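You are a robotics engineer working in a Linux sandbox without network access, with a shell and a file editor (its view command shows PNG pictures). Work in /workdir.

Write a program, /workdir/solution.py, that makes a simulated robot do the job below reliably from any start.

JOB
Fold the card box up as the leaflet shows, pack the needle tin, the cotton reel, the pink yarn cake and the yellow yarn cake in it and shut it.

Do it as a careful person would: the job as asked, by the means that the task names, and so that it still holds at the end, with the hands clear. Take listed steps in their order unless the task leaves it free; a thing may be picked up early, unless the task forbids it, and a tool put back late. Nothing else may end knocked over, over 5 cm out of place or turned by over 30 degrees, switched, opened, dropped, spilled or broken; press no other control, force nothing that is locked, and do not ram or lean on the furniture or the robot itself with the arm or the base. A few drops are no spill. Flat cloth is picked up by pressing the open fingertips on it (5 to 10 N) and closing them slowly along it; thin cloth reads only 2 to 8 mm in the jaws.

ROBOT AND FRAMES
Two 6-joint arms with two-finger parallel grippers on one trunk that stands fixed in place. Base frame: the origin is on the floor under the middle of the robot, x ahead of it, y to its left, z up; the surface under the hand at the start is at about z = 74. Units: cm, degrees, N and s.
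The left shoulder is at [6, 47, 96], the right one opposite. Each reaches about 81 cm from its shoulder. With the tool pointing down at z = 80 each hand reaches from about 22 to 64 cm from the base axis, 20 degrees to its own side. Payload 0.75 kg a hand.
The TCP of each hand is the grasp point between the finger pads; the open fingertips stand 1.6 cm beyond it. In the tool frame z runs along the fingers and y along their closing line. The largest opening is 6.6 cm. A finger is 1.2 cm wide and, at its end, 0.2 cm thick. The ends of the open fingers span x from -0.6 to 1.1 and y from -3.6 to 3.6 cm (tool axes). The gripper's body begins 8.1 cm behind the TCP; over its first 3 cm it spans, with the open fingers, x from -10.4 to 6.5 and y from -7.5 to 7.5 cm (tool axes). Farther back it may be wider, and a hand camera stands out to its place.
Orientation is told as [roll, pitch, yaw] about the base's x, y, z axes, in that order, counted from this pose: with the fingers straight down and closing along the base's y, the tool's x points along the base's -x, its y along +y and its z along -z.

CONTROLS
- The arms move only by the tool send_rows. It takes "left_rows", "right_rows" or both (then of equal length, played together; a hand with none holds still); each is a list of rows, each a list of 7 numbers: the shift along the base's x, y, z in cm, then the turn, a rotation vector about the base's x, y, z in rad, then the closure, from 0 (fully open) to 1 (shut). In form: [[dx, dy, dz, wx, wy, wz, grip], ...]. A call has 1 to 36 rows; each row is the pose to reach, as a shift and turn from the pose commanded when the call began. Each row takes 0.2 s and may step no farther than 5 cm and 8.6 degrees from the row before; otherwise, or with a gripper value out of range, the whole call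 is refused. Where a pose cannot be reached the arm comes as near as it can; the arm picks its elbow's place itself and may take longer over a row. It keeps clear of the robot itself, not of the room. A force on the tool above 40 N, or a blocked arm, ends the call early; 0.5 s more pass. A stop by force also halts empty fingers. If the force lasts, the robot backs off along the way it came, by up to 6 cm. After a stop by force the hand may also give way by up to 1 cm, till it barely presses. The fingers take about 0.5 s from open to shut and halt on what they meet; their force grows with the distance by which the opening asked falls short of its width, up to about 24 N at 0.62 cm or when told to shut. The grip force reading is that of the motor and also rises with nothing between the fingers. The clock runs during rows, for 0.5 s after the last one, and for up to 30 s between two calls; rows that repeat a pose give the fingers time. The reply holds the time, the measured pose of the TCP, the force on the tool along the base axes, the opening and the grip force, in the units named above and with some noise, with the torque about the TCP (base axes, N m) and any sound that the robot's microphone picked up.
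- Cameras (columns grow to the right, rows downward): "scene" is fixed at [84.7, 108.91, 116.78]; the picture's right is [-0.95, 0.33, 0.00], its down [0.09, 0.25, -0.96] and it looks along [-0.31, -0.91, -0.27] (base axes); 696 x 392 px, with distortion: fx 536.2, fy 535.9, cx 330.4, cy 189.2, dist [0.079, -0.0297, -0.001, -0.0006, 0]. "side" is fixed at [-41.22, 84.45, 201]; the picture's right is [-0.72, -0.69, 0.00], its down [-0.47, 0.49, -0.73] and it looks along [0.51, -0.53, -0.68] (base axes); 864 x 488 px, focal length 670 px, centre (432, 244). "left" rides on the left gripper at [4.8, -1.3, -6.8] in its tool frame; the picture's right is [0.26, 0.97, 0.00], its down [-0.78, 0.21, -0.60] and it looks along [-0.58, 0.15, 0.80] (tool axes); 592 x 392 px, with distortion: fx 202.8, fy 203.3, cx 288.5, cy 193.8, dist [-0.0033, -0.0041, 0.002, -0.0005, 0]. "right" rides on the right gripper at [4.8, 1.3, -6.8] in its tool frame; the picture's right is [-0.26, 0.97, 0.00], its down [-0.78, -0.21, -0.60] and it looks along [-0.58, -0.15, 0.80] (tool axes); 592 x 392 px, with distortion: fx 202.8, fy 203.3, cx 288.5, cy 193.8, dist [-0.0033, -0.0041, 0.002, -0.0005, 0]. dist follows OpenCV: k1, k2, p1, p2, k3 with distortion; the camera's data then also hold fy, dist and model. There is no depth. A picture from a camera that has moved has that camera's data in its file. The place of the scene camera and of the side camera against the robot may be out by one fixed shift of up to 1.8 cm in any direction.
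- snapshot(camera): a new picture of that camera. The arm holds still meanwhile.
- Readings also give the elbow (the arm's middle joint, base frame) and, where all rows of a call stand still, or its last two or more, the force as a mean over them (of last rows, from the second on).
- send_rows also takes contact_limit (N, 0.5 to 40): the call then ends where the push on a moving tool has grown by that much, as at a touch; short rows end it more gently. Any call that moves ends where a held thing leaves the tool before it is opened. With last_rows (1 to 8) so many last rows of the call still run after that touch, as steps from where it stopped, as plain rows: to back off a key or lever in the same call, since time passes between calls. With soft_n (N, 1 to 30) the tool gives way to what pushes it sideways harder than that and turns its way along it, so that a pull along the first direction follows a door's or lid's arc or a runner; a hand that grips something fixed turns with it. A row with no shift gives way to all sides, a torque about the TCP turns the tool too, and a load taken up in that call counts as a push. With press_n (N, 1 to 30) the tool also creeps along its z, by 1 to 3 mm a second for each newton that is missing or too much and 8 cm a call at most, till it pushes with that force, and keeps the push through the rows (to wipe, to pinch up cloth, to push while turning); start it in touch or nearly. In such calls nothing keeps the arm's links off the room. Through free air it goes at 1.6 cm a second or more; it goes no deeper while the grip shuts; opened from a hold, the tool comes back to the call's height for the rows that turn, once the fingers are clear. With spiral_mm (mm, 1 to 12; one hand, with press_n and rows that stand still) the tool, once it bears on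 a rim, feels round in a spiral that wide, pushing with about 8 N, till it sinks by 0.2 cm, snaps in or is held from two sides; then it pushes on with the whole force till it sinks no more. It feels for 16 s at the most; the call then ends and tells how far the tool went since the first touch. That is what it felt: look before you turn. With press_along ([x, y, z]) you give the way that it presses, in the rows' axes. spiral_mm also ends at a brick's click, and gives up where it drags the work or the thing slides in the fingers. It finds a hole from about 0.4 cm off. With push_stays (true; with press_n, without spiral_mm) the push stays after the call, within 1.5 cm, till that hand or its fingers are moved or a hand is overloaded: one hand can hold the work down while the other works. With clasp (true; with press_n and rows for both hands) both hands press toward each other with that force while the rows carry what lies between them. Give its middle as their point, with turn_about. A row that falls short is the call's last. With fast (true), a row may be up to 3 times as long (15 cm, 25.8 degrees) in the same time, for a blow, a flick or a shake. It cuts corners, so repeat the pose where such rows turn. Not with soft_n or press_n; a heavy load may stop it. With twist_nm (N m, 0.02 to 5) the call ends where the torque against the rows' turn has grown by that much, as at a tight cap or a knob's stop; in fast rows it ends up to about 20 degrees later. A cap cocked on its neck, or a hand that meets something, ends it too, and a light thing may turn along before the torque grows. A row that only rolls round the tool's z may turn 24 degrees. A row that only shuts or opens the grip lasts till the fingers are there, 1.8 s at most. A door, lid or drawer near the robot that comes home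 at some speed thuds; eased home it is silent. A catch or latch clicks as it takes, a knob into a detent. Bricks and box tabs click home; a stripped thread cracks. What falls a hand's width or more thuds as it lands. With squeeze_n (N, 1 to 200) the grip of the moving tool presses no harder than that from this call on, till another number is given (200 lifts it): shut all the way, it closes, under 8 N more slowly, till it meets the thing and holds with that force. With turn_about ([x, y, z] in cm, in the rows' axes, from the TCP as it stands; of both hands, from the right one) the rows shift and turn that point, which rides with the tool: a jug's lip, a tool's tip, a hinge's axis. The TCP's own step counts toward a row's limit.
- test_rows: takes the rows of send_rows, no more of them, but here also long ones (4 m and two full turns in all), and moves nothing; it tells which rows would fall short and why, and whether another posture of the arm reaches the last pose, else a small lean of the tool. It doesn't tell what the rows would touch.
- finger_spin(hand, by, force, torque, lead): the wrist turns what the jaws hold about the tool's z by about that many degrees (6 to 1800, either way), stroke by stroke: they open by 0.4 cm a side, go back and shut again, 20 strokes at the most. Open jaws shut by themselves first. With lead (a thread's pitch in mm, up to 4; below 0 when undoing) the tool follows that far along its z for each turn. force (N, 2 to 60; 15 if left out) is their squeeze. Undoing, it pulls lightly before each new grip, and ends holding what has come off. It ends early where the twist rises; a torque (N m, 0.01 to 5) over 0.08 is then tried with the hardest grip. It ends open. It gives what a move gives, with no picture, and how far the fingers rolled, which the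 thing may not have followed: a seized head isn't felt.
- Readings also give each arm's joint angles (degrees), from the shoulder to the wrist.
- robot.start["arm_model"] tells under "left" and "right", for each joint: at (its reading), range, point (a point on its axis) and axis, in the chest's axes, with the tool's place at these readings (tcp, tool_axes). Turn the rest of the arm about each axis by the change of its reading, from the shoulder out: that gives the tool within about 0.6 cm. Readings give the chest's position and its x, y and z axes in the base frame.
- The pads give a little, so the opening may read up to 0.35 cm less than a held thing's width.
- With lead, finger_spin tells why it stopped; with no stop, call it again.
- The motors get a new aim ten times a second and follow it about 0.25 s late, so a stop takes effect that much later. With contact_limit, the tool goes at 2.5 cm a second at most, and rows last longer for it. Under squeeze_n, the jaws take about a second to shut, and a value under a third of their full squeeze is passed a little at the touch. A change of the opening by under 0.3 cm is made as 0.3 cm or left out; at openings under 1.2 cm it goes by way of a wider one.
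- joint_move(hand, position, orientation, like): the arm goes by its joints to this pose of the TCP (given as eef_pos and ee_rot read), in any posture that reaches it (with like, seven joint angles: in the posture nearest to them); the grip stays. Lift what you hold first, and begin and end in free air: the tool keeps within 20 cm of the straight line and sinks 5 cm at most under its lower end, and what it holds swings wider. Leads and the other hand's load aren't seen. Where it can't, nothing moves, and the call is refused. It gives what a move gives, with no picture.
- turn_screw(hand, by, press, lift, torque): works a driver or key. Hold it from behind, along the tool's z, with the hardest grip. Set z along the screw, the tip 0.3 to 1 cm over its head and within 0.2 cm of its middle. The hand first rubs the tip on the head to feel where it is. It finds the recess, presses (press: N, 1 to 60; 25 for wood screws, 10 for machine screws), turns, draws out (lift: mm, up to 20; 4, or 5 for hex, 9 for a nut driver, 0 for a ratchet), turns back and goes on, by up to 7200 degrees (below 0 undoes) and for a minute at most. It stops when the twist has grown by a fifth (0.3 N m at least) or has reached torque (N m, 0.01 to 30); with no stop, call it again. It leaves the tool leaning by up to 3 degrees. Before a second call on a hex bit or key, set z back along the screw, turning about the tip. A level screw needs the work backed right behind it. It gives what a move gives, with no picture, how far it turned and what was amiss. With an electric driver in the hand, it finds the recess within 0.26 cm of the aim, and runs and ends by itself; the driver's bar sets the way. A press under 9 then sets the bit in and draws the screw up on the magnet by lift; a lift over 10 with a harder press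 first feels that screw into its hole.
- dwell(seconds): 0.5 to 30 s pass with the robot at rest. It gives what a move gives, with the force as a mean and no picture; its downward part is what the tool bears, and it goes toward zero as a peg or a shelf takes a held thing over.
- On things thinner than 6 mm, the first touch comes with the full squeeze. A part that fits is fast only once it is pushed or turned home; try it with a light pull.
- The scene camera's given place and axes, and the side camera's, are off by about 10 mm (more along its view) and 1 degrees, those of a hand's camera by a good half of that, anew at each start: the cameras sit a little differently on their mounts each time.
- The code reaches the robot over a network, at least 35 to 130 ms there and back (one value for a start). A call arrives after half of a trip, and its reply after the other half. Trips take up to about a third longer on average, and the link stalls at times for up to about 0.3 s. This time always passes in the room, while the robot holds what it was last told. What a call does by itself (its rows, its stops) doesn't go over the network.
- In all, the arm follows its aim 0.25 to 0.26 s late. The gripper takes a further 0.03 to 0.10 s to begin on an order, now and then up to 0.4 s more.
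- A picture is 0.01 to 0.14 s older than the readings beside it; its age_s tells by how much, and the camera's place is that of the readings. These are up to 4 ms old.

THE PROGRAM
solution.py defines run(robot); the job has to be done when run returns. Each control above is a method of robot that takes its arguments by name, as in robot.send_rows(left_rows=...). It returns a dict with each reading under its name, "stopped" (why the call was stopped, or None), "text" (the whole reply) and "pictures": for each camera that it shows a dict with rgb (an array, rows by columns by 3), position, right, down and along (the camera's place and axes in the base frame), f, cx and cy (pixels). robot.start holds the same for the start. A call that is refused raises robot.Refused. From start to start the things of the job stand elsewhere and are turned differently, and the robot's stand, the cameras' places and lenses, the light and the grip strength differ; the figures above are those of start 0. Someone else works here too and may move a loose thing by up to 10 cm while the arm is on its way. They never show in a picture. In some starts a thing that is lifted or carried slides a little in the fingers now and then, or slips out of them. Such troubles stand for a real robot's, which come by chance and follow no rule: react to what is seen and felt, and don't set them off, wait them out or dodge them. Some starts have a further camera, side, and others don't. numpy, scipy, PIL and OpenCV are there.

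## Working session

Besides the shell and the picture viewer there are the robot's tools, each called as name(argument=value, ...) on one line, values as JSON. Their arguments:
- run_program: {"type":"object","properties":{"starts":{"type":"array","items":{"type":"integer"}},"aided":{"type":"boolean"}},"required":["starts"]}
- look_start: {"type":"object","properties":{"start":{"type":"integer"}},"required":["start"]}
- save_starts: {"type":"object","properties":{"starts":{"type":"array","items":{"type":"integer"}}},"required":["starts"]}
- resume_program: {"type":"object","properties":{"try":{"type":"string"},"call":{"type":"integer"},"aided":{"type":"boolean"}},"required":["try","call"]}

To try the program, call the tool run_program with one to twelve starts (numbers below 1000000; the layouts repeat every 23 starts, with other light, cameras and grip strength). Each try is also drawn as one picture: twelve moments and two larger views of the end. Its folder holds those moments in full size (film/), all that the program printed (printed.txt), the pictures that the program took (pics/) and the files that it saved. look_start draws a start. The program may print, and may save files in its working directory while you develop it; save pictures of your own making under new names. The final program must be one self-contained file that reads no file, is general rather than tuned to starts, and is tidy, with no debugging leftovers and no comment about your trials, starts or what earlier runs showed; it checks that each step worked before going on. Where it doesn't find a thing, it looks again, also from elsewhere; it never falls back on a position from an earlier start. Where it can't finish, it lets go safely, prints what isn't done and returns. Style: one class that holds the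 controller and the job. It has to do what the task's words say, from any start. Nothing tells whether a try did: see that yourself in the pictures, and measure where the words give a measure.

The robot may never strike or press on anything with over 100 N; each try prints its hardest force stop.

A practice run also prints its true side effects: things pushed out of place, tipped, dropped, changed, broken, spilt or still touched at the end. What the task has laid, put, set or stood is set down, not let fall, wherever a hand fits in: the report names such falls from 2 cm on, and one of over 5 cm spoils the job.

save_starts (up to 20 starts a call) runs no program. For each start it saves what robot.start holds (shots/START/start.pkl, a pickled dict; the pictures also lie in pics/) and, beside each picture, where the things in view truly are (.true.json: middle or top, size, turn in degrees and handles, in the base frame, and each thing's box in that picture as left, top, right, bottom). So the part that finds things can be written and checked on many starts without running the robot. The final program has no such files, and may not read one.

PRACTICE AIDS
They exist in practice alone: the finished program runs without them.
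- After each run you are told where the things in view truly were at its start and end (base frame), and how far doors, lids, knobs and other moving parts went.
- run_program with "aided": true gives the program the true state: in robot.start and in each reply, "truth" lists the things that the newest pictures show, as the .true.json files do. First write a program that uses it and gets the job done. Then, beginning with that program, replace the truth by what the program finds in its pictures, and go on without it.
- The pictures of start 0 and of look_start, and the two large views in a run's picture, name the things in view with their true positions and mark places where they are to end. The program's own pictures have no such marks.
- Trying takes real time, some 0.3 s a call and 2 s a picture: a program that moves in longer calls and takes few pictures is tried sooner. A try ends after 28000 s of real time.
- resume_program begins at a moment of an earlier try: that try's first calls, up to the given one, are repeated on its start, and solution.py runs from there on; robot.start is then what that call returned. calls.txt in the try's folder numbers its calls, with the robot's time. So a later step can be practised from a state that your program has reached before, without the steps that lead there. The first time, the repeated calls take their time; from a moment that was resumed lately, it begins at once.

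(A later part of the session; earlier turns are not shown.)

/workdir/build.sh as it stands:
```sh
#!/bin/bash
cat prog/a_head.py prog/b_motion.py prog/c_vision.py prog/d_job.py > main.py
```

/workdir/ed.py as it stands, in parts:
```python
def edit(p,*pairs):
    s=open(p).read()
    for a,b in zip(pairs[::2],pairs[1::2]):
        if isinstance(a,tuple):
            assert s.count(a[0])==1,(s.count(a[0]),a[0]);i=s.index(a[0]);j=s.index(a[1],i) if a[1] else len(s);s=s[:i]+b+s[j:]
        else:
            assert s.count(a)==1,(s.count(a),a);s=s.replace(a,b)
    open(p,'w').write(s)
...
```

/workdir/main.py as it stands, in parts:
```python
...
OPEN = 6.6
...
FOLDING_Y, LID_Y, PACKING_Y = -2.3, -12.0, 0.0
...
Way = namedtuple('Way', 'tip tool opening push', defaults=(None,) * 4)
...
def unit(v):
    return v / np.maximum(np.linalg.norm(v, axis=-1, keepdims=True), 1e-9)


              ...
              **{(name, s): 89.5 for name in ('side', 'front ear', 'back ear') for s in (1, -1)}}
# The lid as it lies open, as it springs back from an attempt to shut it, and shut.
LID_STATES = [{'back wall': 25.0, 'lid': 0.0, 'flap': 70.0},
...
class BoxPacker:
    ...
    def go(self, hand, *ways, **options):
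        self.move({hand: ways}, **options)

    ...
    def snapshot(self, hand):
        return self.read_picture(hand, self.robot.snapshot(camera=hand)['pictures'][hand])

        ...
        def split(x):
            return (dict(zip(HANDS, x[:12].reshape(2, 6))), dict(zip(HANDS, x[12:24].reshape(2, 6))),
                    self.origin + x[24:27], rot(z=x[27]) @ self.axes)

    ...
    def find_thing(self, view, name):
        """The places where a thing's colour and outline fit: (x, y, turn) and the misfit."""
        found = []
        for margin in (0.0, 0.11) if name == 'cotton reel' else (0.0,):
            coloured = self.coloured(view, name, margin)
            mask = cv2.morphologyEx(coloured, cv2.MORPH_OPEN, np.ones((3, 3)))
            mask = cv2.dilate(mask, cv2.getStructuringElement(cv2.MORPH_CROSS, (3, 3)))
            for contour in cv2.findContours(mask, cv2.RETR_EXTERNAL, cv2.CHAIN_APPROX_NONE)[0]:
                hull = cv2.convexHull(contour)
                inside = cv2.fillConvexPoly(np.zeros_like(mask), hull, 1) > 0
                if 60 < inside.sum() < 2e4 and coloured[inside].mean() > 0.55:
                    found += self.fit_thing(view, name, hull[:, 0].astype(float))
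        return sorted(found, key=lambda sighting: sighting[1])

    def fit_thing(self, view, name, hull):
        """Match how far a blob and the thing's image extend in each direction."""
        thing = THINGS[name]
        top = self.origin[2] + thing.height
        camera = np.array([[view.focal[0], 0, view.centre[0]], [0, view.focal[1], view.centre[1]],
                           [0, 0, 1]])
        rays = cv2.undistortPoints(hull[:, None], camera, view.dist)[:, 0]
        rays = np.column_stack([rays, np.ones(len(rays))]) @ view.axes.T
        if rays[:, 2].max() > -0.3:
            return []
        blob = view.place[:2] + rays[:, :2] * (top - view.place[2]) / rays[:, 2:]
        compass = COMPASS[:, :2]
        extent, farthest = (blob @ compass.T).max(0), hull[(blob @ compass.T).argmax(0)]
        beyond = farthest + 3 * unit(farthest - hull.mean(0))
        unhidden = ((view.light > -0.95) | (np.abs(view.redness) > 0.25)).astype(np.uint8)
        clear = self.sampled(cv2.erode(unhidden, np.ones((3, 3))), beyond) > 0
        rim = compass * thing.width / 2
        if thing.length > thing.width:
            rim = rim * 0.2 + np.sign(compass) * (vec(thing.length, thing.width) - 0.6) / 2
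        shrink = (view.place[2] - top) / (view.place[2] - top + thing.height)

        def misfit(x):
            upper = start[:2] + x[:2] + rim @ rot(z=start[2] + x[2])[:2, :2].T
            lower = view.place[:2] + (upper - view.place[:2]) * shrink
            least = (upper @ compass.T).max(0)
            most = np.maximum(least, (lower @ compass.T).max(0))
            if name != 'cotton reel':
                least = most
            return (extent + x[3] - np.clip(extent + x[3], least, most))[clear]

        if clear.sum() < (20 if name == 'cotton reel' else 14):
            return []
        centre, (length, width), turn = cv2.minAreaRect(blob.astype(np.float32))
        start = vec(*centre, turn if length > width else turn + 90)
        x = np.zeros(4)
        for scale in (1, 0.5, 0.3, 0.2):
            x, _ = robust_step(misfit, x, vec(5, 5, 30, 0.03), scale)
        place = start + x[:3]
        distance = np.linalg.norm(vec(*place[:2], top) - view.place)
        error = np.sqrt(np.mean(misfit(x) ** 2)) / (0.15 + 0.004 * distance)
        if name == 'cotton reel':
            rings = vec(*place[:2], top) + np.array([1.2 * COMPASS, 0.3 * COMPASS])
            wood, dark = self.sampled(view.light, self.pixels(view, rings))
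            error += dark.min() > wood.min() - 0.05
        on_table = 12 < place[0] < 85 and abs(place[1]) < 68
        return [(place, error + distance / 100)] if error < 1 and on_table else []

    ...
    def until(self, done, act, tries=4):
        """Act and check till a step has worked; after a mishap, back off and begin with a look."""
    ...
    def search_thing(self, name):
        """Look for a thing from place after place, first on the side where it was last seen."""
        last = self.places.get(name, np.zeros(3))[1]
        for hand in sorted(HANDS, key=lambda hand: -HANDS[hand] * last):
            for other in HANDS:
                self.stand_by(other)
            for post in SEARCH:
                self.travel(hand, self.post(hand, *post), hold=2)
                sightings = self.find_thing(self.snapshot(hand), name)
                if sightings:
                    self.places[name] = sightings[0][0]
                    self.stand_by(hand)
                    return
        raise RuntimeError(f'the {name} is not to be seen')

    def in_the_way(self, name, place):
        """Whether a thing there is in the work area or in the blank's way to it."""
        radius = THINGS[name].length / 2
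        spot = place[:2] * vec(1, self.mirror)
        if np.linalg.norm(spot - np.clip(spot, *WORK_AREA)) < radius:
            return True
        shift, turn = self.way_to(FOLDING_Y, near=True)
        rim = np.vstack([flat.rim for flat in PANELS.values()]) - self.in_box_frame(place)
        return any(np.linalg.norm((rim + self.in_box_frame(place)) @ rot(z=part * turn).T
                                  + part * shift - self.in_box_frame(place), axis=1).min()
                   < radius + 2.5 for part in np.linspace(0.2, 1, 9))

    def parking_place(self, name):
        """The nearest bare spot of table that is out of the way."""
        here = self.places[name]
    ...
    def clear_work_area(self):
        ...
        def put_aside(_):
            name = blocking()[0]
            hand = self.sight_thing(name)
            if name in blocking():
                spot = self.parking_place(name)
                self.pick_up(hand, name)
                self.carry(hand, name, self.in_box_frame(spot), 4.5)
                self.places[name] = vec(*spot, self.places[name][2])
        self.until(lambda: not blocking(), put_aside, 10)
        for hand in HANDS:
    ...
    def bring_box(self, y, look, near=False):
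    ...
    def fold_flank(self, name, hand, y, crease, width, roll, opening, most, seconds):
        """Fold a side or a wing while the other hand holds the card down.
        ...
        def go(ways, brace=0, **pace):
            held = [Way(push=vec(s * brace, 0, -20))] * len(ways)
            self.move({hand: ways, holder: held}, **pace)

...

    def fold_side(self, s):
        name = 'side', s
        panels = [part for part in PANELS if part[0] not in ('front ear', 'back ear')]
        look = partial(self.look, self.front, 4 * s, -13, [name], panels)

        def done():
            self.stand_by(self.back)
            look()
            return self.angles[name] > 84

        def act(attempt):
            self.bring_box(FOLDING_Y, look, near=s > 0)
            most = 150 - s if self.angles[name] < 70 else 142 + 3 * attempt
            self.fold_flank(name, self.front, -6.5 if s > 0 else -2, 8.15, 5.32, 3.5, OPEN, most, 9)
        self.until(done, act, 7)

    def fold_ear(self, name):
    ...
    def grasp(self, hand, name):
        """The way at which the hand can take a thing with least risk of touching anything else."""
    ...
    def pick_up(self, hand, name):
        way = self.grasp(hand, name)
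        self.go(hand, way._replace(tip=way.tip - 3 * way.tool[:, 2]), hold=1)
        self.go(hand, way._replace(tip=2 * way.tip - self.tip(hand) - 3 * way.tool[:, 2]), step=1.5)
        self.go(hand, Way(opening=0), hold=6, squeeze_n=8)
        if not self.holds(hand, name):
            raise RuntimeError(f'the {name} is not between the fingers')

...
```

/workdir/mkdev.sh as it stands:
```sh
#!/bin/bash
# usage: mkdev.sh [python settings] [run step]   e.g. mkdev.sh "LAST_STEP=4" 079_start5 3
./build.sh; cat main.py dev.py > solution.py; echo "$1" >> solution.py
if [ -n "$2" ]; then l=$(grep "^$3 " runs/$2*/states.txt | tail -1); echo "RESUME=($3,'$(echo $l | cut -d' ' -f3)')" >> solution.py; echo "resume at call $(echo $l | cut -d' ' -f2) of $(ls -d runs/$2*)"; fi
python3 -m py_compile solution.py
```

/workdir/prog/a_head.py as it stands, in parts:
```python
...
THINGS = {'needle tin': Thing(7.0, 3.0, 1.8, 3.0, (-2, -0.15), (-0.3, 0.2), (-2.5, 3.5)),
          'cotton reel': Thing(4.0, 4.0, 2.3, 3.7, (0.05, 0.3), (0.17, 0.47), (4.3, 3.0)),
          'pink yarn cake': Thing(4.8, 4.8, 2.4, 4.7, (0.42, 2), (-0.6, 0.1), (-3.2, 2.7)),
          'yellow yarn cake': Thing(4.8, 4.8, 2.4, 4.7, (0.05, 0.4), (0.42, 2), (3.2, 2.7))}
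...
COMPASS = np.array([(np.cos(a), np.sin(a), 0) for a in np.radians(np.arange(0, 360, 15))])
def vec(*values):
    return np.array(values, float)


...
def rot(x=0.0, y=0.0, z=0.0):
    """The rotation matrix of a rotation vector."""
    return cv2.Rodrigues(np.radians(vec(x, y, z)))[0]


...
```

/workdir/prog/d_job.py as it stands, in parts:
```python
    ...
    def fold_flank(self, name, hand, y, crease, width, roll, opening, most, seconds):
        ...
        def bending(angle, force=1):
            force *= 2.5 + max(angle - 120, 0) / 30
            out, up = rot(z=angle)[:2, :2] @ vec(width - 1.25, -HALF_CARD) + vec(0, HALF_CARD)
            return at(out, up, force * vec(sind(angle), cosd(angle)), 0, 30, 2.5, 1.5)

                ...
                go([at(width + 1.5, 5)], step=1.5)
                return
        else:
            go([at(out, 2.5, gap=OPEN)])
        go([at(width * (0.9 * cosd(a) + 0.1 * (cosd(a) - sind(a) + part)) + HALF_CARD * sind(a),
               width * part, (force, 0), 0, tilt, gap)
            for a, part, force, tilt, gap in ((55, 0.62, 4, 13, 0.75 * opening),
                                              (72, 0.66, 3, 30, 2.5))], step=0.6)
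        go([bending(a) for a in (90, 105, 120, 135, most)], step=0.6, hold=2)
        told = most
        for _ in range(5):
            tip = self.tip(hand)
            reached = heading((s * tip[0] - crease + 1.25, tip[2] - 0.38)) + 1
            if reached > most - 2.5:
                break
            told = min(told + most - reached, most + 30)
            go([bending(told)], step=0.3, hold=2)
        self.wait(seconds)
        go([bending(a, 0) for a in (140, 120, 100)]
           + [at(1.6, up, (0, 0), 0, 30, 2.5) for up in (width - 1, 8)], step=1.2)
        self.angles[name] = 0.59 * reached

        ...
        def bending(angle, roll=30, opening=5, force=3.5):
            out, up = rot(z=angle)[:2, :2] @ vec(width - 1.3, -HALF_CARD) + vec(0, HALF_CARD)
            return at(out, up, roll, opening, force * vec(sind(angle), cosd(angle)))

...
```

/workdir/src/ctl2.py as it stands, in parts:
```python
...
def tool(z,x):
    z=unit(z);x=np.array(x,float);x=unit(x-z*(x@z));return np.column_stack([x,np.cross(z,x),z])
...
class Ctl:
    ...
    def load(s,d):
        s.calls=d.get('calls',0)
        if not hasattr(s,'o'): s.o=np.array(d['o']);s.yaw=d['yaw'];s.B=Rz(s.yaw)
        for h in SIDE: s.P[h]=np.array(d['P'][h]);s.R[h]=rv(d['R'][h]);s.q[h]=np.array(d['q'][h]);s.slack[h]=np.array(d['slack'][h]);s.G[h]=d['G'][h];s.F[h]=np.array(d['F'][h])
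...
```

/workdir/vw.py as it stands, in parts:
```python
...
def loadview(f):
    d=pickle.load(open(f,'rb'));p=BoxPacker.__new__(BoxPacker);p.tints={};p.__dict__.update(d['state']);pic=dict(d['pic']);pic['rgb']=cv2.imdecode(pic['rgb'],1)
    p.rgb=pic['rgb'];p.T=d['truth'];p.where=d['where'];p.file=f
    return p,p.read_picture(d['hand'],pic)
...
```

```bash
cd /workdir && for s in 1 3 8 9 22 4; do echo "== $s"; grep -n -E -B7 -A1 "MISHAP" runs/088_start$s/log.txt | grep -v "^--" | sed -e 's/np.float64//g' -e 's/array//g' | cut -c1-210 | head -20; done
```

```text
== 1
52-[38 56s] DONE 1 find the things box [ 37.09 -12.07  73.68] err [-0.11  0.03] yaw -25.8 err 0.2 
53-[38 56s] STEP 2 clear the work area
54-[40 67s] travel:371<sight_thing:1348  L[-28.3  39.8   9.9] d[-0.1  0.   0. ] F[2. 1. 4.] o6.61    
55-[41 67s] THING pink yarn cake [(([ 29. ,  36.1, 143.8]), (0.42))] ([29.4, 35.9, 75.2], -159.0)
56-[43 68s] pick_up:1363<put_aside:901  L[-28.2  39.8   3.9] d[-0. -0.  0.] F[ 2. -0.  5.] o6.61    
57-[44 70s] pick_up:1364<put_aside:901  L[-28.3  39.8   0.9] d[-0.1 -0.   0. ] F[ 2. -1.  4.] o6.61    
58-[45 75s] pick_up:1365<put_aside:901  L[-28.5  39.9   0.8] d[-0.3  0.1 -0.1] F[3. 0. 1.] o0.0    
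59:[45 75s] MISHAP until:775 | put_aside:901 | pick_up:1367 the pink yarn cake is not between the fingers
60-[46 77s] back_off:392<back_off:1580  L[-28.5  39.8   0.8] d[-0.3 -0.  -0.1] F[ 1. -2.  0.] o1.49    
== 3
420-[384 814s] travel:371<look:602     
421-[385 814s] LOOK ok=True share 0.90 n=149 sig [0.02 0.03 0.1 ] box [39.65 -0.32 73.97] err [ 0.45 -0.62] yaw 0.2 err -0.8 back wall 24±0.4/24.6
422-[387 818s] travel:371<sight_thing:1348  R[-13.5 -45.2   9.6] d[-0.  -0.2  0.2] F[2. 0. 3.] o6.45    
423-[388 818s] THING cotton reel [(([ 23.3, -45.6, 166.5]), (0.27))] ([23.6, -45.3, 75.1], -12.0)
424-[390 820s] pick_up:1363<act:1398  R[-15.4 -45.4   3.8] d[ 0.  -0.2  0. ] F[2. 3. 4.] o6.45    
425-[391 821s] pick_up:1364<act:1398  R[-16.4 -45.2   0.9] d[ 0.1 -0.1  0.1] F[ 3. -1.  4.] o6.45    
426-[392 827s] pick_up:1365<act:1398  R[-16.8 -45.2   0.8] d[-0.2 -0.1 -0. ] F[-1. -2.  3.] o0.0    
427:[392 827s] MISHAP until:775 | act:1398 | pick_up:1367 the cotton reel is not between the fingers
428-[393 828s] back_off:392<back_off:1580  R[-16.8 -45.2   0.8] d[-0.2 -0.1 -0. ] F[-1. -1.  4.] o0.0    
== 8
423-[391 816s] LOOK ok=True share 0.81 n=128 sig [0.03 0.03 0.11] box [39.52 -0.21 73.93] err [ 0.32 -0.11] yaw 0.5 err -0.5 back wall 25±0.6/24.0
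424-[393 820s] travel:371<sight_thing:1348  L[ 1.4 47.9  9.9] d[-0.1  0.  -0. ] F[-1. -0.  3.] o6.59    
425-[394 820s] THING yellow yarn cake [(([ 40.5,  47.7, 161.5]), (0.35))] ([40.0, 47.9, 75.2], 56.0)
426-[395 822s] travel:371<stand_by:379  L[ 1.3 47.9  9.8] d[-0.2  0.  -0.1] F[-1.  0.  2.] o6.59    
427-[397 823s] pick_up:1363<act:1398  L[ 1.3 47.9  3.9] d[-0.1  0.   0. ] F[ 3. -1.  4.] o6.59    
428-[398 824s] pick_up:1364<act:1398  L[ 1.3 47.9  0.9] d[-0.2  0.1  0. ] F[-0.  1.  3.] o6.59    
429-[399 830s] pick_up:1365<act:1398  L[ 1.2 47.9  0.6] d[-0.3  0.1 -0.2] F[3. 0. 1.] o0.0    
430:[399 830s] MISHAP until:775 | act:1398 | pick_up:1367 the yellow yarn cake is not between the fingers
431-[400 832s] back_off:392<back_off:1580  L[ 1.2 47.9  0.6] d[-0.3  0.1 -0.2] F[2. 0. 0.] o1.52    
== 9
400-[365 806s] travel:371<look:602     
401-[366 806s] LOOK ok=True share 0.81 n=135 sig [0.02 0.03 0.1 ] box [39.72 -0.19 73.51] err [ 0.32 -0.19] yaw 0.0 err 0.0 back wall 25±0.4/24.3
402-[368 812s] travel:371<sight_thing:1348  R[ -3.5 -35.2   9.9] d[ 0.1 -0.1 -0. ] F[1. 1. 2.] o6.6    
403-[369 812s] THING needle tin [(([ 36. , -35.2, 118.9]), (0.3))] ([36.0, -35.1, 74.9], 119.0)
404-[371 814s] pick_up:1363<act:1398  R[ -3.5 -35.1   3.9] d[ 0.2 -0.2 -0. ] F[ 1. -0.  4.] o6.6    
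405-[372 815s] pick_up:1364<act:1398  R[ -3.8 -34.9   1. ] d[ 0.1 -0.1  0.1] F[ 2. -1.  3.] o6.6    
406-[373 821s] pick_up:1365<act:1398  R[ -4.1 -34.9   0.8] d[-0.1 -0.1 -0.1] F[2. 0. 2.] o0.0    
407:[373 821s] MISHAP until:775 | act:1398 | pick_up:1367 the needle tin is not between the fingers
408-[374 822s] back_off:392<back_off:1580  R[ -4.1 -34.9   0.8] d[-0.1 -0.1 -0.1] F[ 2. -0.  2.] o0.0    
428-[397 871s] LOOK ok=True share 0.83 n=133 sig [0.02 0.03 0.1 ] box [39.69 -0.24 73.51] err [ 0.29 -0.24] yaw -0.0 err -0.0 back wall 24±0.5/24.3
429-[397 871s] DONE 12 pack the needle tin box [39.69 -0.24 73.51] err [ 0.29 -0.24] yaw -0.0 err -0.0 front wall=89.5 wall top=86.0 inner wall=93.2 back wall=24.3 flap=74.6 side+1=89.0 front ear+1=89.6 back ea
430-[397 871s] STEP 13 pack the cotton reel
431-[398 873s] travel:371<look:602     
432-[399 873s] LOOK ok=True share 0.83 n=131 sig [0.02 0.03 0.1 ] box [39.7  -0.21 73.51] err [ 0.3  -0.21] yaw -0.0 err -0.0 back wall 24±0.5/24.3
433-[401 881s] travel:371<sight_thing:1348  R[ 12.8 -25.1   7.1] d[-0.  -0.1  0.2] F[ 2. -1.  4.] o6.44    
434-[402 881s] THING cotton reel [(([ 57.5, -22.8,  17.5]), (0.4)), (([ 57.3, -22.8,  69.3]), (0.68))] ([58.5, -22.2, 75.1], -101.0)
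435:[403 881s] MISHAP until:775 | act:1398 | pick_up:1363 | go:354 | move:293 the wrist would have to turn right round
436-[404 883s] back_off:392<back_off:1580  R[ 12.8 -25.1   7.1] d[ 0.  -0.2  0.2] F[ 2. -1.  4.] o6.44    
== 22
59-[48 86s] carry:1381<put_aside:902  R[ 10.9 -33.7   0.7] d[-0.1 -0.2 -0.2] F[-1. -0.  2.] o4.25    
60-[49 87s] carry:1382<put_aside:902  R[ 11.1 -33.8   8.9] d[ 0.1 -0.2 -0. ] F[-1. -0. -6.] o4.25    
61-[51 90s] travel:371<sight_thing:1348  L[20.3 35.6  9.9] d[-0.1  0.3  0. ] F[-12.   6.   0.] o6.6 R[ 11.1 -33.7   9. ] d[ 0.2 -0.2  0.1] F[ 1.  1. -5.] o4.25    
62-[52 90s] THING pink yarn cake [(([ 54. ,  33.5, 160.5]), (0.33))] ([54.2, 33.6, 75.2], -103.0)
63-[54 92s] pick_up:1363<put_aside:901  L[20.1 35.5  3.9] d[-0.1  0.1  0. ] F[1. 0. 4.] o6.6 R[ 11.2 -33.7   9.1] d[ 0.2 -0.2  0.2] F[ 2.  1. -5.] o4.25    
64-[55 93s] pick_up:1364<put_aside:901  L[20.2 35.4  0.9] d[-0.1  0.1  0. ] F[-9.  4.  2.] o6.6 R[ 11.2 -33.7   9.1] d[ 0.2 -0.2  0.2] F[ 2.  1. -4.] o4.25    
65-[56 100s] pick_up:1365<put_aside:901  L[20.2 35.2  0.8] d[-0.1 -0.1 -0.1] F[-7.  3.  3.] o0.03 R[ 11.2 -33.7   9.2] d[ 0.2 -0.2  0.3] F[-2. -0. -4.] o4.25    
66:[56 100s] MISHAP until:775 | put_aside:901 | pick_up:1367 the pink yarn cake is not between the fingers
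67-[57 101s] back_off:392<back_off:1580  L[20.4 35.2  0.8] d[ 0.1 -0.1 -0.1] F[1. 1. 2.] o1.52 R[ 11.3 -33.7   9.4] d[ 0.3 -0.2  0.5] F[-1. -0. -2.] o4.25    
== 4
384-[351 756s] travel:371<look:602     
385-[352 756s] LOOK ok=True share 0.89 n=155 sig [0.03 0.03 0.1 ] box [39.75 -0.12 73.81] err [ 0.25 -0.22] yaw 0.3 err 0.3 back wall 27±0.6/24.5
386-[354 761s] travel:371<sight_thing:1348  R[  5.7 -46.6  10.1] d[ 0.1 -0.1  0.2] F[1. 1. 3.] o6.59    
387-[355 761s] THING needle tin [(([ 45.7, -46.5,  17.5]), (0.47))] ([45.5, -46.3, 74.9], 17.0)
388-[357 762s] pick_up:1363<act:1398  R[  5.7 -46.6   4. ] d[ 0.  -0.2  0. ] F[1. 0. 3.] o6.59    
389-[358 764s] pick_up:1364<act:1398  R[  5.6 -46.4   0.9] d[-0.1 -0.2  0. ] F[ 2. -0.  4.] o6.59    
390-[359 769s] pick_up:1365<act:1398  R[  5.4 -46.2   0.7] d[-0.3  0.  -0.2] F[-0. -1.  1.] o0.0    
391:[359 769s] MISHAP until:775 | act:1398 | pick_up:1367 the needle tin is not between the fingers
392-[360 771s] back_off:392<back_off:1580  R[  5.4 -46.2   0.7] d[-0.3  0.  -0.2] F[-1. -0.  2.] o0.0    
400-[370 786s] travel:368<sight_thing:1348     
401-[371 788s] travel:371<sight_thing:1348  R[  1.5 -53.1  10. ] d[0.1 0.  0. ] F[2. 0. 3.] o6.59    
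402-[372 788s] THING needle tin [(([ 41.6, -53.2,  19.3]), (0.54))] ([41.5, -53.0, 74.9], 18.0)
403-[374 790s] pick_up:1363<act:1398  R[  1.6 -53.2   4. ] d[ 0.1 -0.   0. ] F[1. 0. 4.] o6.59    
404-[375 791s] pick_up:1364<act:1398  R[  1.5 -53.2   1. ] d[ 0.  -0.   0.1] F[1. 0. 3.] o6.59    
405-[376 795s] pick_up:1365<act:1398  R[  1.3 -53.3   0.7] d[-0.2 -0.1 -0.2] F[1. 0. 2.] o2.96    
406-[377 798s] carry:1374<act:1399  R[  1.2 -50.1   9.2] d[  3.7 -46.8   0.2] F[ 1.  1. -1.] o0.76   STOP stopped in row 6 (right hand): the held thing left the tool; the commanded pose is now the measured one 
407:[377 798s] MISHAP until:775 | act:1399 | carry:1374 | go:354 | move:304 | play:346 a move was stopped
408-[378 799s] back_off:392<back_off:1580  R[  1.2 -50.1   9.2] d[0. 0. 0.] F[-0. -1.  0.] o0.0    
510-[486 981s] travel:371<search_thing:861     
511-[487 981s] THING needle tin [] ([40.8, -52.4, 75.5], -23.0)
```

```bash
cd /workdir && grep -E "carry:.*STOP|has slipped" runs/0[6-8]*/log.txt | cut -c1-220 | sed -e 's/the commanded pose.*//' ; echo; grep -E "carry:" runs/088*/log.txt | grep -oE "^runs/[0-9a-z_]*|[LR]\[[^]]*\] d\[[^]]*\] F\[[^]]*\] o[0-9.]*" | tr '\n' ' ' | sed -e 's/runs\//\n/g' | awk '{print $1, $NF}' | tr '\n' ' ' | sed -e 's/088_start//g' | cut -c1-2500; ls runs/088_start4 | head -30; cat runs/088_start4/printed.txt | tail
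```

```text
runs/083_start2/log.txt:[415 873s] carry:1327<act:1349  R[  2.4 -23.5   9.2] d[  4.9 -20.2   0.2] F[-1. -0. -0.] o1.05   STOP stopped in row 10 (right hand): the held thing left the tool; 
runs/088_start4/log.txt:[377 798s] carry:1374<act:1399  R[  1.2 -50.1   9.2] d[  3.7 -46.8   0.2] F[ 1.  1. -1.] o0.76   STOP stopped in row 6 (right hand): the held thing left the tool; 

  1 o4.72 1 o4.72 1 o6.01 1 o6.01 1 o4.66 1 o4.66 1 o5.98 1 o5.98 1 o2.95 1 o2.95 1 o4.16 1 o4.16 1 o3.62 1 o3.62 1 o5.2 1 o5.2 1 1 1 o4.66 1 o5.98 1 o5.98 1 1 1 o4.72 1 o6.01 1 o6.01 12 o4.69 12 o4.69 12 o5.98 12 o5.98 16 o4.72 16 o4.72 16 o6.02 16 o6.02 16 o2.94 16 o2.94 16 o4.23 16 o4.23 16 o3.57 16 o3.57 16 o5.18 16 o5.18 16 16 16 o4.72 16 o6.02 16 o6.02 16 16 16 o4.65 16 o5.98 16 o5.98 2 o3.63 2 o3.63 2 o5.25 2 o5.25 2 o5.25 2 o5.25 2 o5.25 2 o5.25 2 o2.94 2 o2.94 2 o4.24 2 o4.24 2 o3.55 2 o3.55 2 o5.25 2 o5.25 2 2 2 o4.66 2 o5.96 2 o5.96 2 2 2 o4.68 2 o5.98 2 o5.98 22 o2.94 22 o2.94 22 o4.25 22 o4.25 22 o2.94 22 o2.94 22 o4.15 22 o4.15 22 o3.63 22 o3.63 22 o5.21 22 o5.24 22 22 22 o4.68 22 o5.98 22 o5.98 22 22 22 o4.71 22 o6.01 22 o6.01 3 o4.71 3 o4.71 3 o6.01 3 o6.01 3 o2.94 3 o2.94 3 o4.25 3 o4.25 3 o3.6 3 o3.6 3 o5.21 3 o5.21 3 3 3 o4.71 3 o6.01 3 o6.01 3 3 3 o4.68 3 o5.98 3 o5.98 4 o4.72 4 o4.72 4 o6.03 4 o6.03 4 o0.76 4 4 5 o2.95 5 o2.95 5 o4.26 5 o4.26 5 o4.26 5 o4.26 5 o4.26 5 o4.26 5 o4.26 5 o4.26 5 o4.26 5 o4.26 5 o2.95 5 o2.95 5 o4.14 5 o4.14 5 o3.77 5 o3.77 5 o5.17 5 o5.17 5 5 5 o4.69 5 o5.99 5 o5.99 5 5 5 o4.7 5 o6.01 5 o6.01 6 o3.7 6 o3.7 6 o5.21 6 o5.21 6 6 6 o2.95 6 o4.15 6 o4.15 6 6 6 o3.65 6 o5.16 6 o5.16 6 o4.7 6 o4.7 6 o6.0 6 o6.0 6 o4.68 6 o4.68 6 o5.98 6 o5.98 7 o2.95 7 o2.95 7 o4.15 7 o4.15 7 7 7 o2.95 7 o4.15 7 o4.15 7 7 7 o3.68 7 o5.17 7 o5.17 7 o4.67 7 o4.67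 7 o5.97 7 o5.97 7 o4.68 7 o4.68 7 o5.98 7 o5.98 8 o4.74 8 o4.74 8 o6.03 8 o6.03 8 o2.96 8 o2.96 8 o4.14 8 o4.14 8 o3.63 8 o3.63 8 o5.22 8 o5.22 8 8 8 o4.66 8 o5.96 8 o5.96 8 8 8 o4.66 8 o5.96 8 o5.96 9 o4.7 9 o4.7 9 o6.0 9 o6.0 9 o2.94 9 o2.94 9 o4.24 9 o4.24 9 o3.59 9 o3.59 9 o5.18 9 o5.18 9 9 9 o4.7 9 o6.0 9 o6.0 9 9 9 o4.7 9 o6.01 9 o6.01 
calls.txt
film
film.png
log.txt
pics
printed.txt
solution.py
states.txt
view006.pkl
view008.pkl
view010.pkl
view012.pkl
view014.pkl
view016.pkl
view018.pkl
view020.pkl
view023.pkl
view025.pkl
view027.pkl
view029.pkl
view031.pkl
view033.pkl
view035.pkl
view037.pkl
view041.pkl
view053.pkl
view065.pkl
view077.pkl
view101.pkl
view103.pkl
[359] MISHAP until:775 | act:1398 | pick_up:1367 the needle tin is not between the fingers
[377] MISHAP until:775 | act:1399 | carry:1374 | go:354 | move:304 | play:346 a move was stopped
[492] MISHAP until:775 | act:1394 | sight_thing:1356 the needle tin does not stay in view
[606] MISHAP until:775 | act:1394 | sight_thing:1356 the needle tin does not stay in view
[720] MISHAP until:775 | act:1394 | sight_thing:1356 the needle tin does not stay in view
[834] MISHAP until:775 | act:1394 | sight_thing:1356 the needle tin does not stay in view
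enough
t=1566 front wall=89.5 wall top=87.5 inner wall=91.7 back wall=24.5 flap=75.0 side+1=89.6 front ear+1=89.6 back ear+1=90.1 wing+1=97.0 side-1=89.5 front ear-1=89.6 back ear-1=89.6 wing-1=94.9
```

```bash
cd /workdir && cat ed.py && sed -n 1,40p vw.py && cat t_in.py
```

```text
def edit(p,*pairs):
    s=open(p).read()
    for a,b in zip(pairs[::2],pairs[1::2]):
        if isinstance(a,tuple):
            assert s.count(a[0])==1,(s.count(a[0]),a[0]);i=s.index(a[0]);j=s.index(a[1],i) if a[1] else len(s);s=s[:i]+b+s[j:]
        else:
            assert s.count(a)==1,(s.count(a),a);s=s.replace(a,b)
    open(p,'w').write(s)
A,B,C,D='prog/a_head.py','prog/b_motion.py','prog/c_vision.py','prog/d_job.py'
import sys,pickle,glob
from main import *
np.set_printoptions(precision=2,suppress=True,linewidth=200)
def loadview(f):
    d=pickle.load(open(f,'rb'));p=BoxPacker.__new__(BoxPacker);p.tints={};p.__dict__.update(d['state']);pic=dict(d['pic']);pic['rgb']=cv2.imdecode(pic['rgb'],1)
    p.rgb=pic['rgb'];p.T=d['truth'];p.where=d['where'];p.file=f
    return p,p.read_picture(d['hand'],pic)
KEYS={'flap':'lid flap'}
def tname(p,n):
    if isinstance(n,str): return 'card box '+KEYS.get(n,n)
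    return f"card box {'right' if n[1]*p.mirror>0 else 'left'} {'lid wing' if n[0]=='wing' else n[0]}"
def true_angles(p): return {n:p.T.get(tname(p,n),{}).get('now',0) for n in PANELS}
def draw(p,v,angles=None,kinds=False):
    im=p.rgb[:,:,::-1].copy()
    if kinds: im=(im*0.5+np.where(v.kinds[...,None]>0,(0,100,0),np.where(v.kinds[...,None]<0,(100,0,0),(0,0,0)))).astype(np.uint8)
    if angles is not None:
        for part in p.shape(angles).values():
            for x,y in p.pixels(v,p.origin+part.rim@p.axes.T):
                if 0<x<591 and 0<y<391: im[int(y+.5),int(x+.5)]=(0,0,255)
    im=im[::-1,::-1].copy();cv2.putText(im,p.file[5:-4],(5,15),0,0.5,(0,0,255),1);return im
def sheet(ims,cols,out='v/m.png',sc=1):
    while len(ims)%cols: ims.append(ims[0]*0)
    im=np.vstack([np.hstack(ims[i:i+cols]) for i in range(0,len(ims),cols)]);cv2.imwrite(out,cv2.resize(im,None,fx=sc,fy=sc,interpolation=cv2.INTER_AREA if sc<1 else cv2.INTER_CUBIC))
if __name__=='__main__':
    mode=sys.argv[1];ims=[]
    for f in sys.argv[3:]:
        p,v=loadview(f)
        if 'r' in mode: ims.append(draw(p,v))
        if 'k' in mode: ims.append(draw(p,v,true_angles(p) if 't' in mode else p.angles,True))
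        if 'o' in mode: ims.append(draw(p,v,true_angles(p) if 't' in mode else p.angles))
    sheet(ims,int(sys.argv[2]))
from vw import *
res={k:[0,0,[]] for k in THINGS}
for f in sorted(glob.glob('runs/%s*/view*.pkl'%sys.argv[1])):
    d=pickle.load(open(f,'rb'))
    if 'look_at_tray' not in d['where'] and 'look:' not in d['where'].split('<')[1]: continue
    if 'cotton reel' not in d['truth']: continue
    p,v=loadview(f)
    if p.angles['back wall']>45 or not p.match_box(v,list(PANELS),tuple(PANELS),(),()): continue
    for k in THINGS:
        t=p.in_box_frame(p.T[k]['centre']);inside=np.abs(t).max()<7
        s=p.shows_in_box(v,k);res[k][int(inside)]+=1
        if s!=inside: res[k][2].append((inside,f[5:-4]))
for k in THINGS: print(k,res[k])
```

```bash
cd /workdir && ls runs/088_start4/view3[7-9]*.pkl runs/088_start4/view4[0-2]*.pkl; grep -n "THING" runs/088_start4/log.txt | sed -n '14,26p' | sed -e 's/np.float64//g' -e 's/array//g' | cut -c1-160; python3 - <<'E'
import pickle,glob
for f in sorted(glob.glob('/workdir/runs/088_start4/view*.pkl')):
    d=pickle.load(open(f,'rb'))
    if 380<int(f[-7:-4])<420: print(f[-7:-4], d['where'])
E
```

```text
runs/088_start4/view372.pkl
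runs/088_start4/view384.pkl
runs/088_start4/view387.pkl
runs/088_start4/view391.pkl
runs/088_start4/view393.pkl
runs/088_start4/view395.pkl
runs/088_start4/view397.pkl
runs/088_start4/view399.pkl
runs/088_start4/view401.pkl
runs/088_start4/view405.pkl
runs/088_start4/view409.pkl
runs/088_start4/view411.pkl
runs/088_start4/view413.pkl
runs/088_start4/view415.pkl
runs/088_start4/view417.pkl
runs/088_start4/view419.pkl
runs/088_start4/view423.pkl
runs/088_start4/view427.pkl
runs/088_start4/view429.pkl
43:[38 58s] THING pink yarn cake [(([ 39.3,  30.2, 105. ]), (0.73))] ([39.2, 30.6, 75.2], 61.0)
44:[38 58s] THING pink yarn cake [(([ 39.3,  30.7, -16.1]), (1.46))] ([39.2, 30.6, 75.2], 61.0)
45:[38 58s] THING pink yarn cake [(([39.4, 30.6, 54.9]), (0.7))] ([39.2, 30.6, 75.2], 61.0)
46:[38 58s] THING yellow yarn cake [(([ 64.5,  23.1, -66.8]), (1.06))] ([64.1, 23.2, 75.2], -98.0)
47:[38 58s] THING yellow yarn cake [(([ 64.5,  23. , 147.4]), (0.62))] ([64.1, 23.2, 75.2], -98.0)
48:[38 58s] THING yellow yarn cake [(([64.6, 23.2, 47.6]), (0.63))] ([64.1, 23.2, 75.2], -98.0)
49:[38 58s] THING yellow yarn cake [(([64.7, 23.2, 15.1]), (0.95))] ([64.1, 23.2, 75.2], -98.0)
50:[38 58s] THING yellow yarn cake [(([ 64.6,  23. , 192.6]), (0.92))] ([64.1, 23.2, 75.2], -98.0)
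51:[38 58s] THING yellow yarn cake [(([64.5, 23.1, 68.2]), (1.14))] ([64.1, 23.2, 75.2], -98.0)
55:[41 70s] THING pink yarn cake [(([ 39.3,  30.3, 130.8]), (0.51))] ([39.2, 30.6, 75.2], 61.0)
387:[355 761s] THING needle tin [(([ 45.7, -46.5,  17.5]), (0.47))] ([45.5, -46.3, 74.9], 17.0)
399:[368 784s] THING needle tin [(([ 41.5, -53.2,  16.3]), (0.58))] ([41.5, -53.0, 74.9], 18.0)
402:[372 788s] THING needle tin [(([ 41.6, -53.2,  19.3]), (0.54))] ([41.5, -53.0, 74.9], 18.0)
384 look:603<look_at_tray:1187
387 sight_thing:1349<act:1394
391 search_thing:862<sight_thing:1355
393 search_thing:862<sight_thing:1355
395 search_thing:862<sight_thing:1355
397 search_thing:862<sight_thing:1355
399 search_thing:862<sight_thing:1355
401 search_thing:862<sight_thing:1355
405 sight_thing:1349<act:1394
409 search_thing:862<sight_thing:1355
411 search_thing:862<sight_thing:1355
413 search_thing:862<sight_thing:1355
415 search_thing:862<sight_thing:1355
417 search_thing:862<sight_thing:1355
419 search_thing:862<sight_thing:1355
```

```bash
cd /workdir && python3 vw.py r 3 runs/088_start4/view{372,387,391,399,401,405}.pkl
```

```text
(no output)
```

View /workdir/v/m.png

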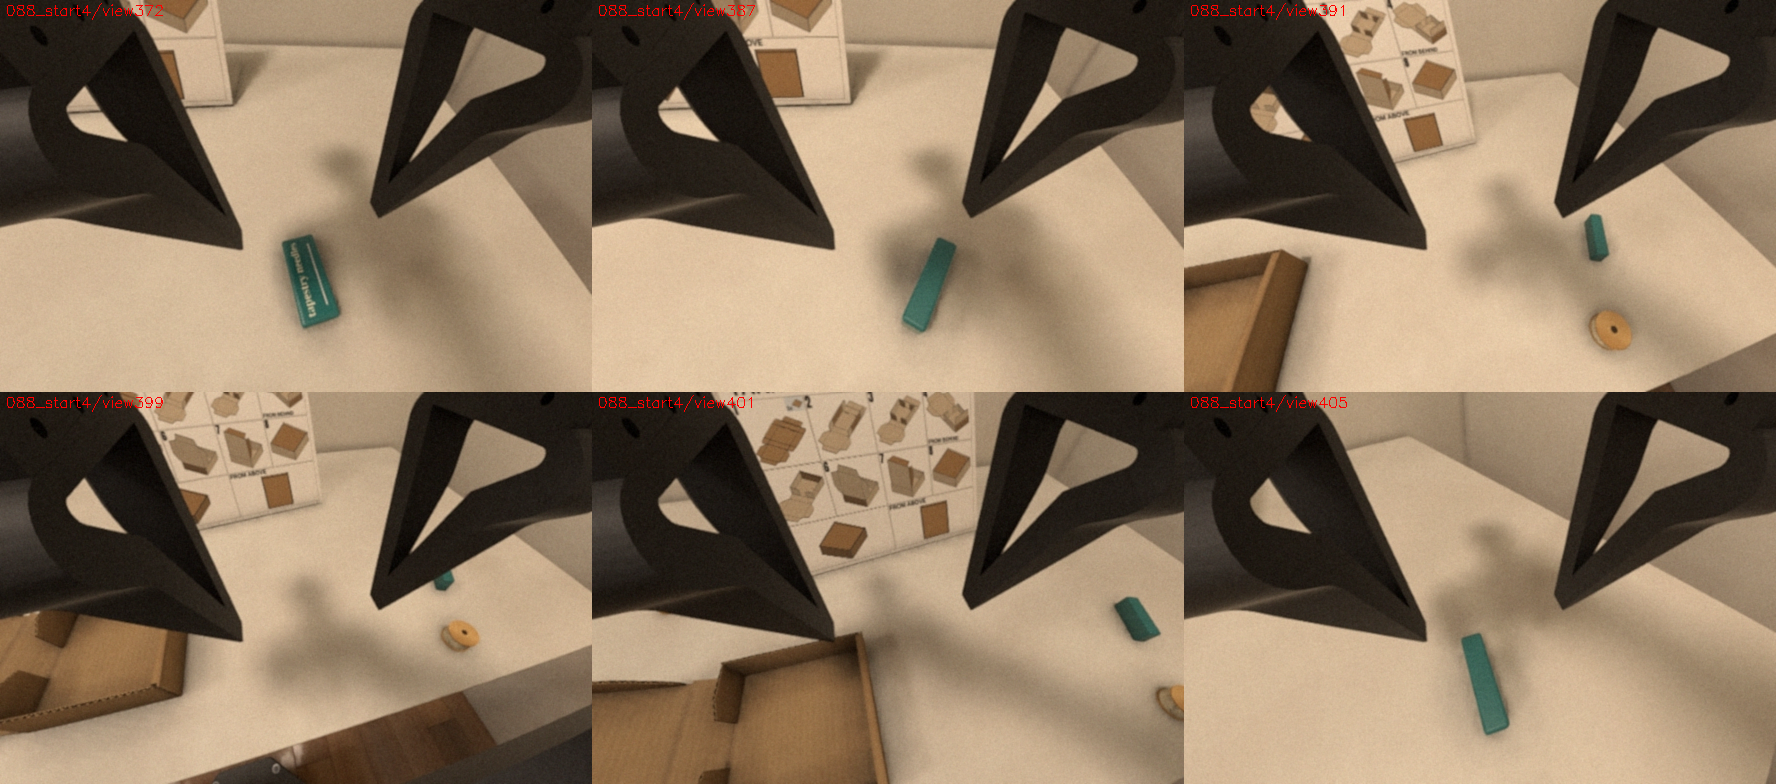

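```bash
cd /workdir && cp -r prog prog_088 && python3 - <<'E'
from ed import *
edit(C,
'''        """The places where a thing's colour and outline fit: (x, y, turn) and the misfit."""
''','''        """Where a thing's colour and outline fit, as (x, y, turn, roll), and the misfit.  A roll of
        90 is that of a thing that stands on its edge, as it may after a slip."""
''',
'''                    found += self.fit_thing(view, name, hull[:, 0].astype(float))
''','''                    for roll in (0, 90):
                        found += self.fit_thing(view, name, hull[:, 0].astype(float), roll)
''',
'''    def fit_thing(self, view, name, hull):''','''    def fit_thing(self, view, name, hull, roll):''',
'''        top = self.origin[2] + thing.height
        camera''','''        tall = thing.width if roll else thing.height
        top = self.origin[2] + tall
        camera''',
('''        rim = compass * thing.width / 2
''','''        if clear.sum() <'''),
'''        rim = COMPASS * thing.width / 2
        if thing.length > thing.width:
            rim = rim * 0.2 + np.sign(COMPASS) * vec(thing.length - 0.6, thing.width - 0.6, 0) / 2
        faces = np.array([rim + vec(0, 0, s * thing.height / 2) for s in (1, -1)]) @ rot(x=roll).T

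        def misfit(x):
            middle = vec(*start[:2] + x[:2], top - tall / 2)
            sight = middle + faces @ rot(z=start[2] + x[2]).T - view.place
            shadow = view.place[:2] + sight[..., :2] * (top - view.place[2]) / sight[..., 2:]
            reach = (shadow @ compass.T).max(1)
            least = reach[0] if name == 'cotton reel' else reach.max(0)
            return (extent + x[3] - np.clip(extent + x[3], least, reach.max(0)))[clear]

''',
'''        place = start + x[:3]
''','''        place = vec(*start + x[:3], roll)
''',
'''        return [(place, error + distance / 100)] if error < 1 and on_table else []''',
'''        return [(place, error + distance / 100 + roll / 300)] if error < 1 and on_table else []''')
E
./build.sh; cat > t_roll.py <<'E'
from vw import *
import collections
st=collections.defaultdict(list)
for f in sorted(glob.glob('runs/%s*/view*.pkl'%sys.argv[1])):
    d=pickle.load(open(f,'rb'))
    w=d['where'].split(':')[0]
    if w not in ('sight_thing','search_thing'): continue
    p,v=loadview(f)
    for k in THINGS:
        if k not in p.T: continue
        t=p.T[k]['centre']; up=k=='needle tin' and t[2]>75.3 and abs(t[1])>20
        r=p.find_thing(v,k)
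        if not r: continue
        e=np.linalg.norm(r[0][0][:2]-t[:2]); dist=np.linalg.norm(v.place-t)
        st[k,w,up,int(r[0][0][3])].append((round(e,1),round(dist),[round(x[1],2) for x in r][:2],f[5:-4]))
for k,v in sorted(st.items()):
    print(k,len(v),'err',np.percentile([x[0] for x in v],[50,90,100]), *(v[:6] if bool(k[2])!=bool(k[3]) or k[2] else []),sep=' ')
E
python3 t_roll.py '08[3-8]' | sed -e 's/np.float64//g'
```

```text
('cotton reel', 'search_thing', False, 0) 72 err [0.4 0.5 0.5]
('cotton reel', 'sight_thing', False, 0) 51 err [0.6 1.2 1.6]
('cotton reel', 'sight_thing', False, 90) 1 err [3. 3. 3.] ((3.0), 30, [(0.9)], '086_start20/view425')
('needle tin', 'search_thing', True, 0) 24 err [1.4 1.5 1.5] ((1.4), 51, [(1.19), (1.45)], '088_start4/view401') ((1.5), 51, [(1.15), (1.41)], '088_start4/view419') ((1.5), 51, [(1.16), (1.41)], '088_start4/view437') ((1.3), 51, [(1.16), (1.34)], '088_start4/view455') ((1.4), 51, [(1.14), (1.35)], '088_start4/view473') ((1.4), 51, [(1.16), (1.41)], '088_start4/view491')
('needle tin', 'search_thing', True, 90) 48 err [0.3 0.4 0.4] ((0.4), 36, [(1.21)], '088_start4/view391') ((0.3), 32, [(1.26)], '088_start4/view397') ((0.3), 37, [(1.23)], '088_start4/view409') ((0.2), 32, [(1.38)], '088_start4/view415') ((0.3), 36, [(1.24)], '088_start4/view427') ((0.2), 32, [(1.33)], '088_start4/view433')
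('needle tin', 'sight_thing', False, 0) 46 err [0.4 1.2 1.3]
('needle tin', 'sight_thing', True, 90) 24 err [0.2 0.3 0.3] ((0.3), 17, [(1.04)], '088_start4/view387') ((0.2), 17, [(0.86)], '088_start4/view405') ((0.2), 17, [(0.83)], '088_start4/view423') ((0.2), 17, [(0.86)], '088_start4/view441') ((0.2), 17, [(0.87)], '088_start4/view459') ((0.2), 17, [(0.85)], '088_start4/view477')
('pink yarn cake', 'sight_thing', False, 0) 75 err [0.5  1.16 1.8 ]
('yellow yarn cake', 'sight_thing', False, 0) 93 err [0.5 1.2 1.7]
('yellow yarn cake', 'sight_thing', False, 90) 4 err [40.4  40.54 40.6 ] ((40.4), 28, [(1.33), (1.59)], '086_start12/view041') ((40.4), 28, [(1.42), (1.76)], '086_start12/view052') ((40.2), 28, [(1.27)], '087_start12/view041') ((40.6), 28, [(1.53)], '088_start12/view041')
```

```bash
cd /workdir && python3 - <<'E'
from ed import *
edit(C,
'''90 is that of a thing that stands on its edge, as it may after a slip."""''','''90 is that of the tin on its long edge, where it may land after a slip."""''',
'''for roll in (0, 90):''','''for roll in (0, 90) if name == 'needle tin' else (0,):''')
edit(D,
'''                self.places[name] = vec(*spot, self.places[name][2])
''','',
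'''            sightings = self.find_thing(self.snapshot(hand), name)
            if sightings:
                self.places[name] = sightings[0][0]
                if np.linalg.norm((self.places[name] - expected)[:2]) < 1.5:
                    return hand
            else:
                self.search_thing(name)
        raise RuntimeError(f'the {name} does not stay in view')
''','''            sightings = self.find_thing(self.snapshot(hand), name)
            if not sightings:
                self.search_thing(name)
                continue
            self.places[name] = place = sightings[0][0]
            if np.linalg.norm((place - expected)[:2]) < 1.5:
                if not place[3]:
                    return hand
                self.lay_flat(hand, name)
        raise RuntimeError(f'the {name} does not stay in view')

    def lay_flat(self, hand, name):
        """Ease a thing off its edge with one fingertip, toward the middle of the table."""
        way = self.grasp(hand, name)
        across = unit(way.tool[:, 1] * vec(1, 1, 0))
        across *= -np.sign(across @ way.tip)
        near_top = way.tip + vec(0, 0, 0.75 * THINGS[name].width - 0.9)
        self.go(hand, way._replace(tip=way.tip - 9 * way.tool[:, 2]), Way(near_top))
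        self.go(hand, Way(near_top + 4.2 * across), step=0.4, hold=2)
        self.places[name][:2] += 2.4 * (self.axes @ across)[:2]
''',
'''        self.go(hand, way._replace(tip=way.tip - 3 * way.tool[:, 2]), hold=1)
''','''        self.go(hand, *[way._replace(tip=way.tip - back * way.tool[:, 2]) for back in (9, 3)], hold=1)
''',
'''            return self.angles[name] > 84

        def act(attempt):
            self.bring_box(FOLDING_Y, look, near=s > 0)
            most = 150 - s if self.angles[name] < 70 else 142 + 3 * attempt
            self.fold_flank(name, self.front, -6.5 if s > 0 else -2, 8.15, 5.32, 3.5, OPEN, most, 9)
        self.until(done, act, 7)
''','''            return self.angles[name] > 87.5

        def act(_):
            self.bring_box(FOLDING_Y, look, near=s > 0)
            most, seconds = next(bend for below, *bend in SIDE_BENDS if self.angles[name] < below)
            self.fold_flank(name, self.front, -6.5 if s > 0 else -2, 8.15, 5.32, 3.5, OPEN, most,
                            seconds)
        self.until(done, act, 8)
''',
'''    def fold_side(self, s):
''','''    def fold_side(self, s):
        """Bend a side till it stays upright: if it leans out, its ears jam under the wall's top."""
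''')
edit(A,
'''# The lid as it lies open''','''# For a side that stands under an angle: how far to bend it and for how many seconds.
SIDE_BENDS = [(60, 130, 1), (82, 150, 9), (90, 154, 9)]
# The lid as it lies open''')
E
./mkdev.sh "LAST_STEP=7"; grep -n "places\[name\]\[:2\]\|last = self.places" main.py
```

```text
860:        last = self.places.get(name, np.zeros(3))[1]
1373:        self.places[name][:2] += 2.4 * (self.axes @ across)[:2]
1395:            self.places[name][:2] = (self.origin + self.axes @ self.tip(hand))[:2]
```

```bash
cd /workdir && python3 - <<'E'
from ed import *
edit(D,
'''np.linalg.norm((place - expected)[:2]) < 1.5''','''np.linalg.norm(place[:2] - expected[:2]) < 1.5''',
'''go([bending(a) for a in (90, 105, 120, 135, most)], step=0.6, hold=2)''','''go([bending(a) for a in np.linspace(90, most, 5)], step=0.6, hold=2)''',
'''go([bending(a, 0) for a in (140, 120, 100)]''','''go([bending(a, 0) for a in np.linspace(most - 10, 100, 3)]''')
E
./mkdev.sh "LAST_STEP=7"
```

```text
(no output)
```

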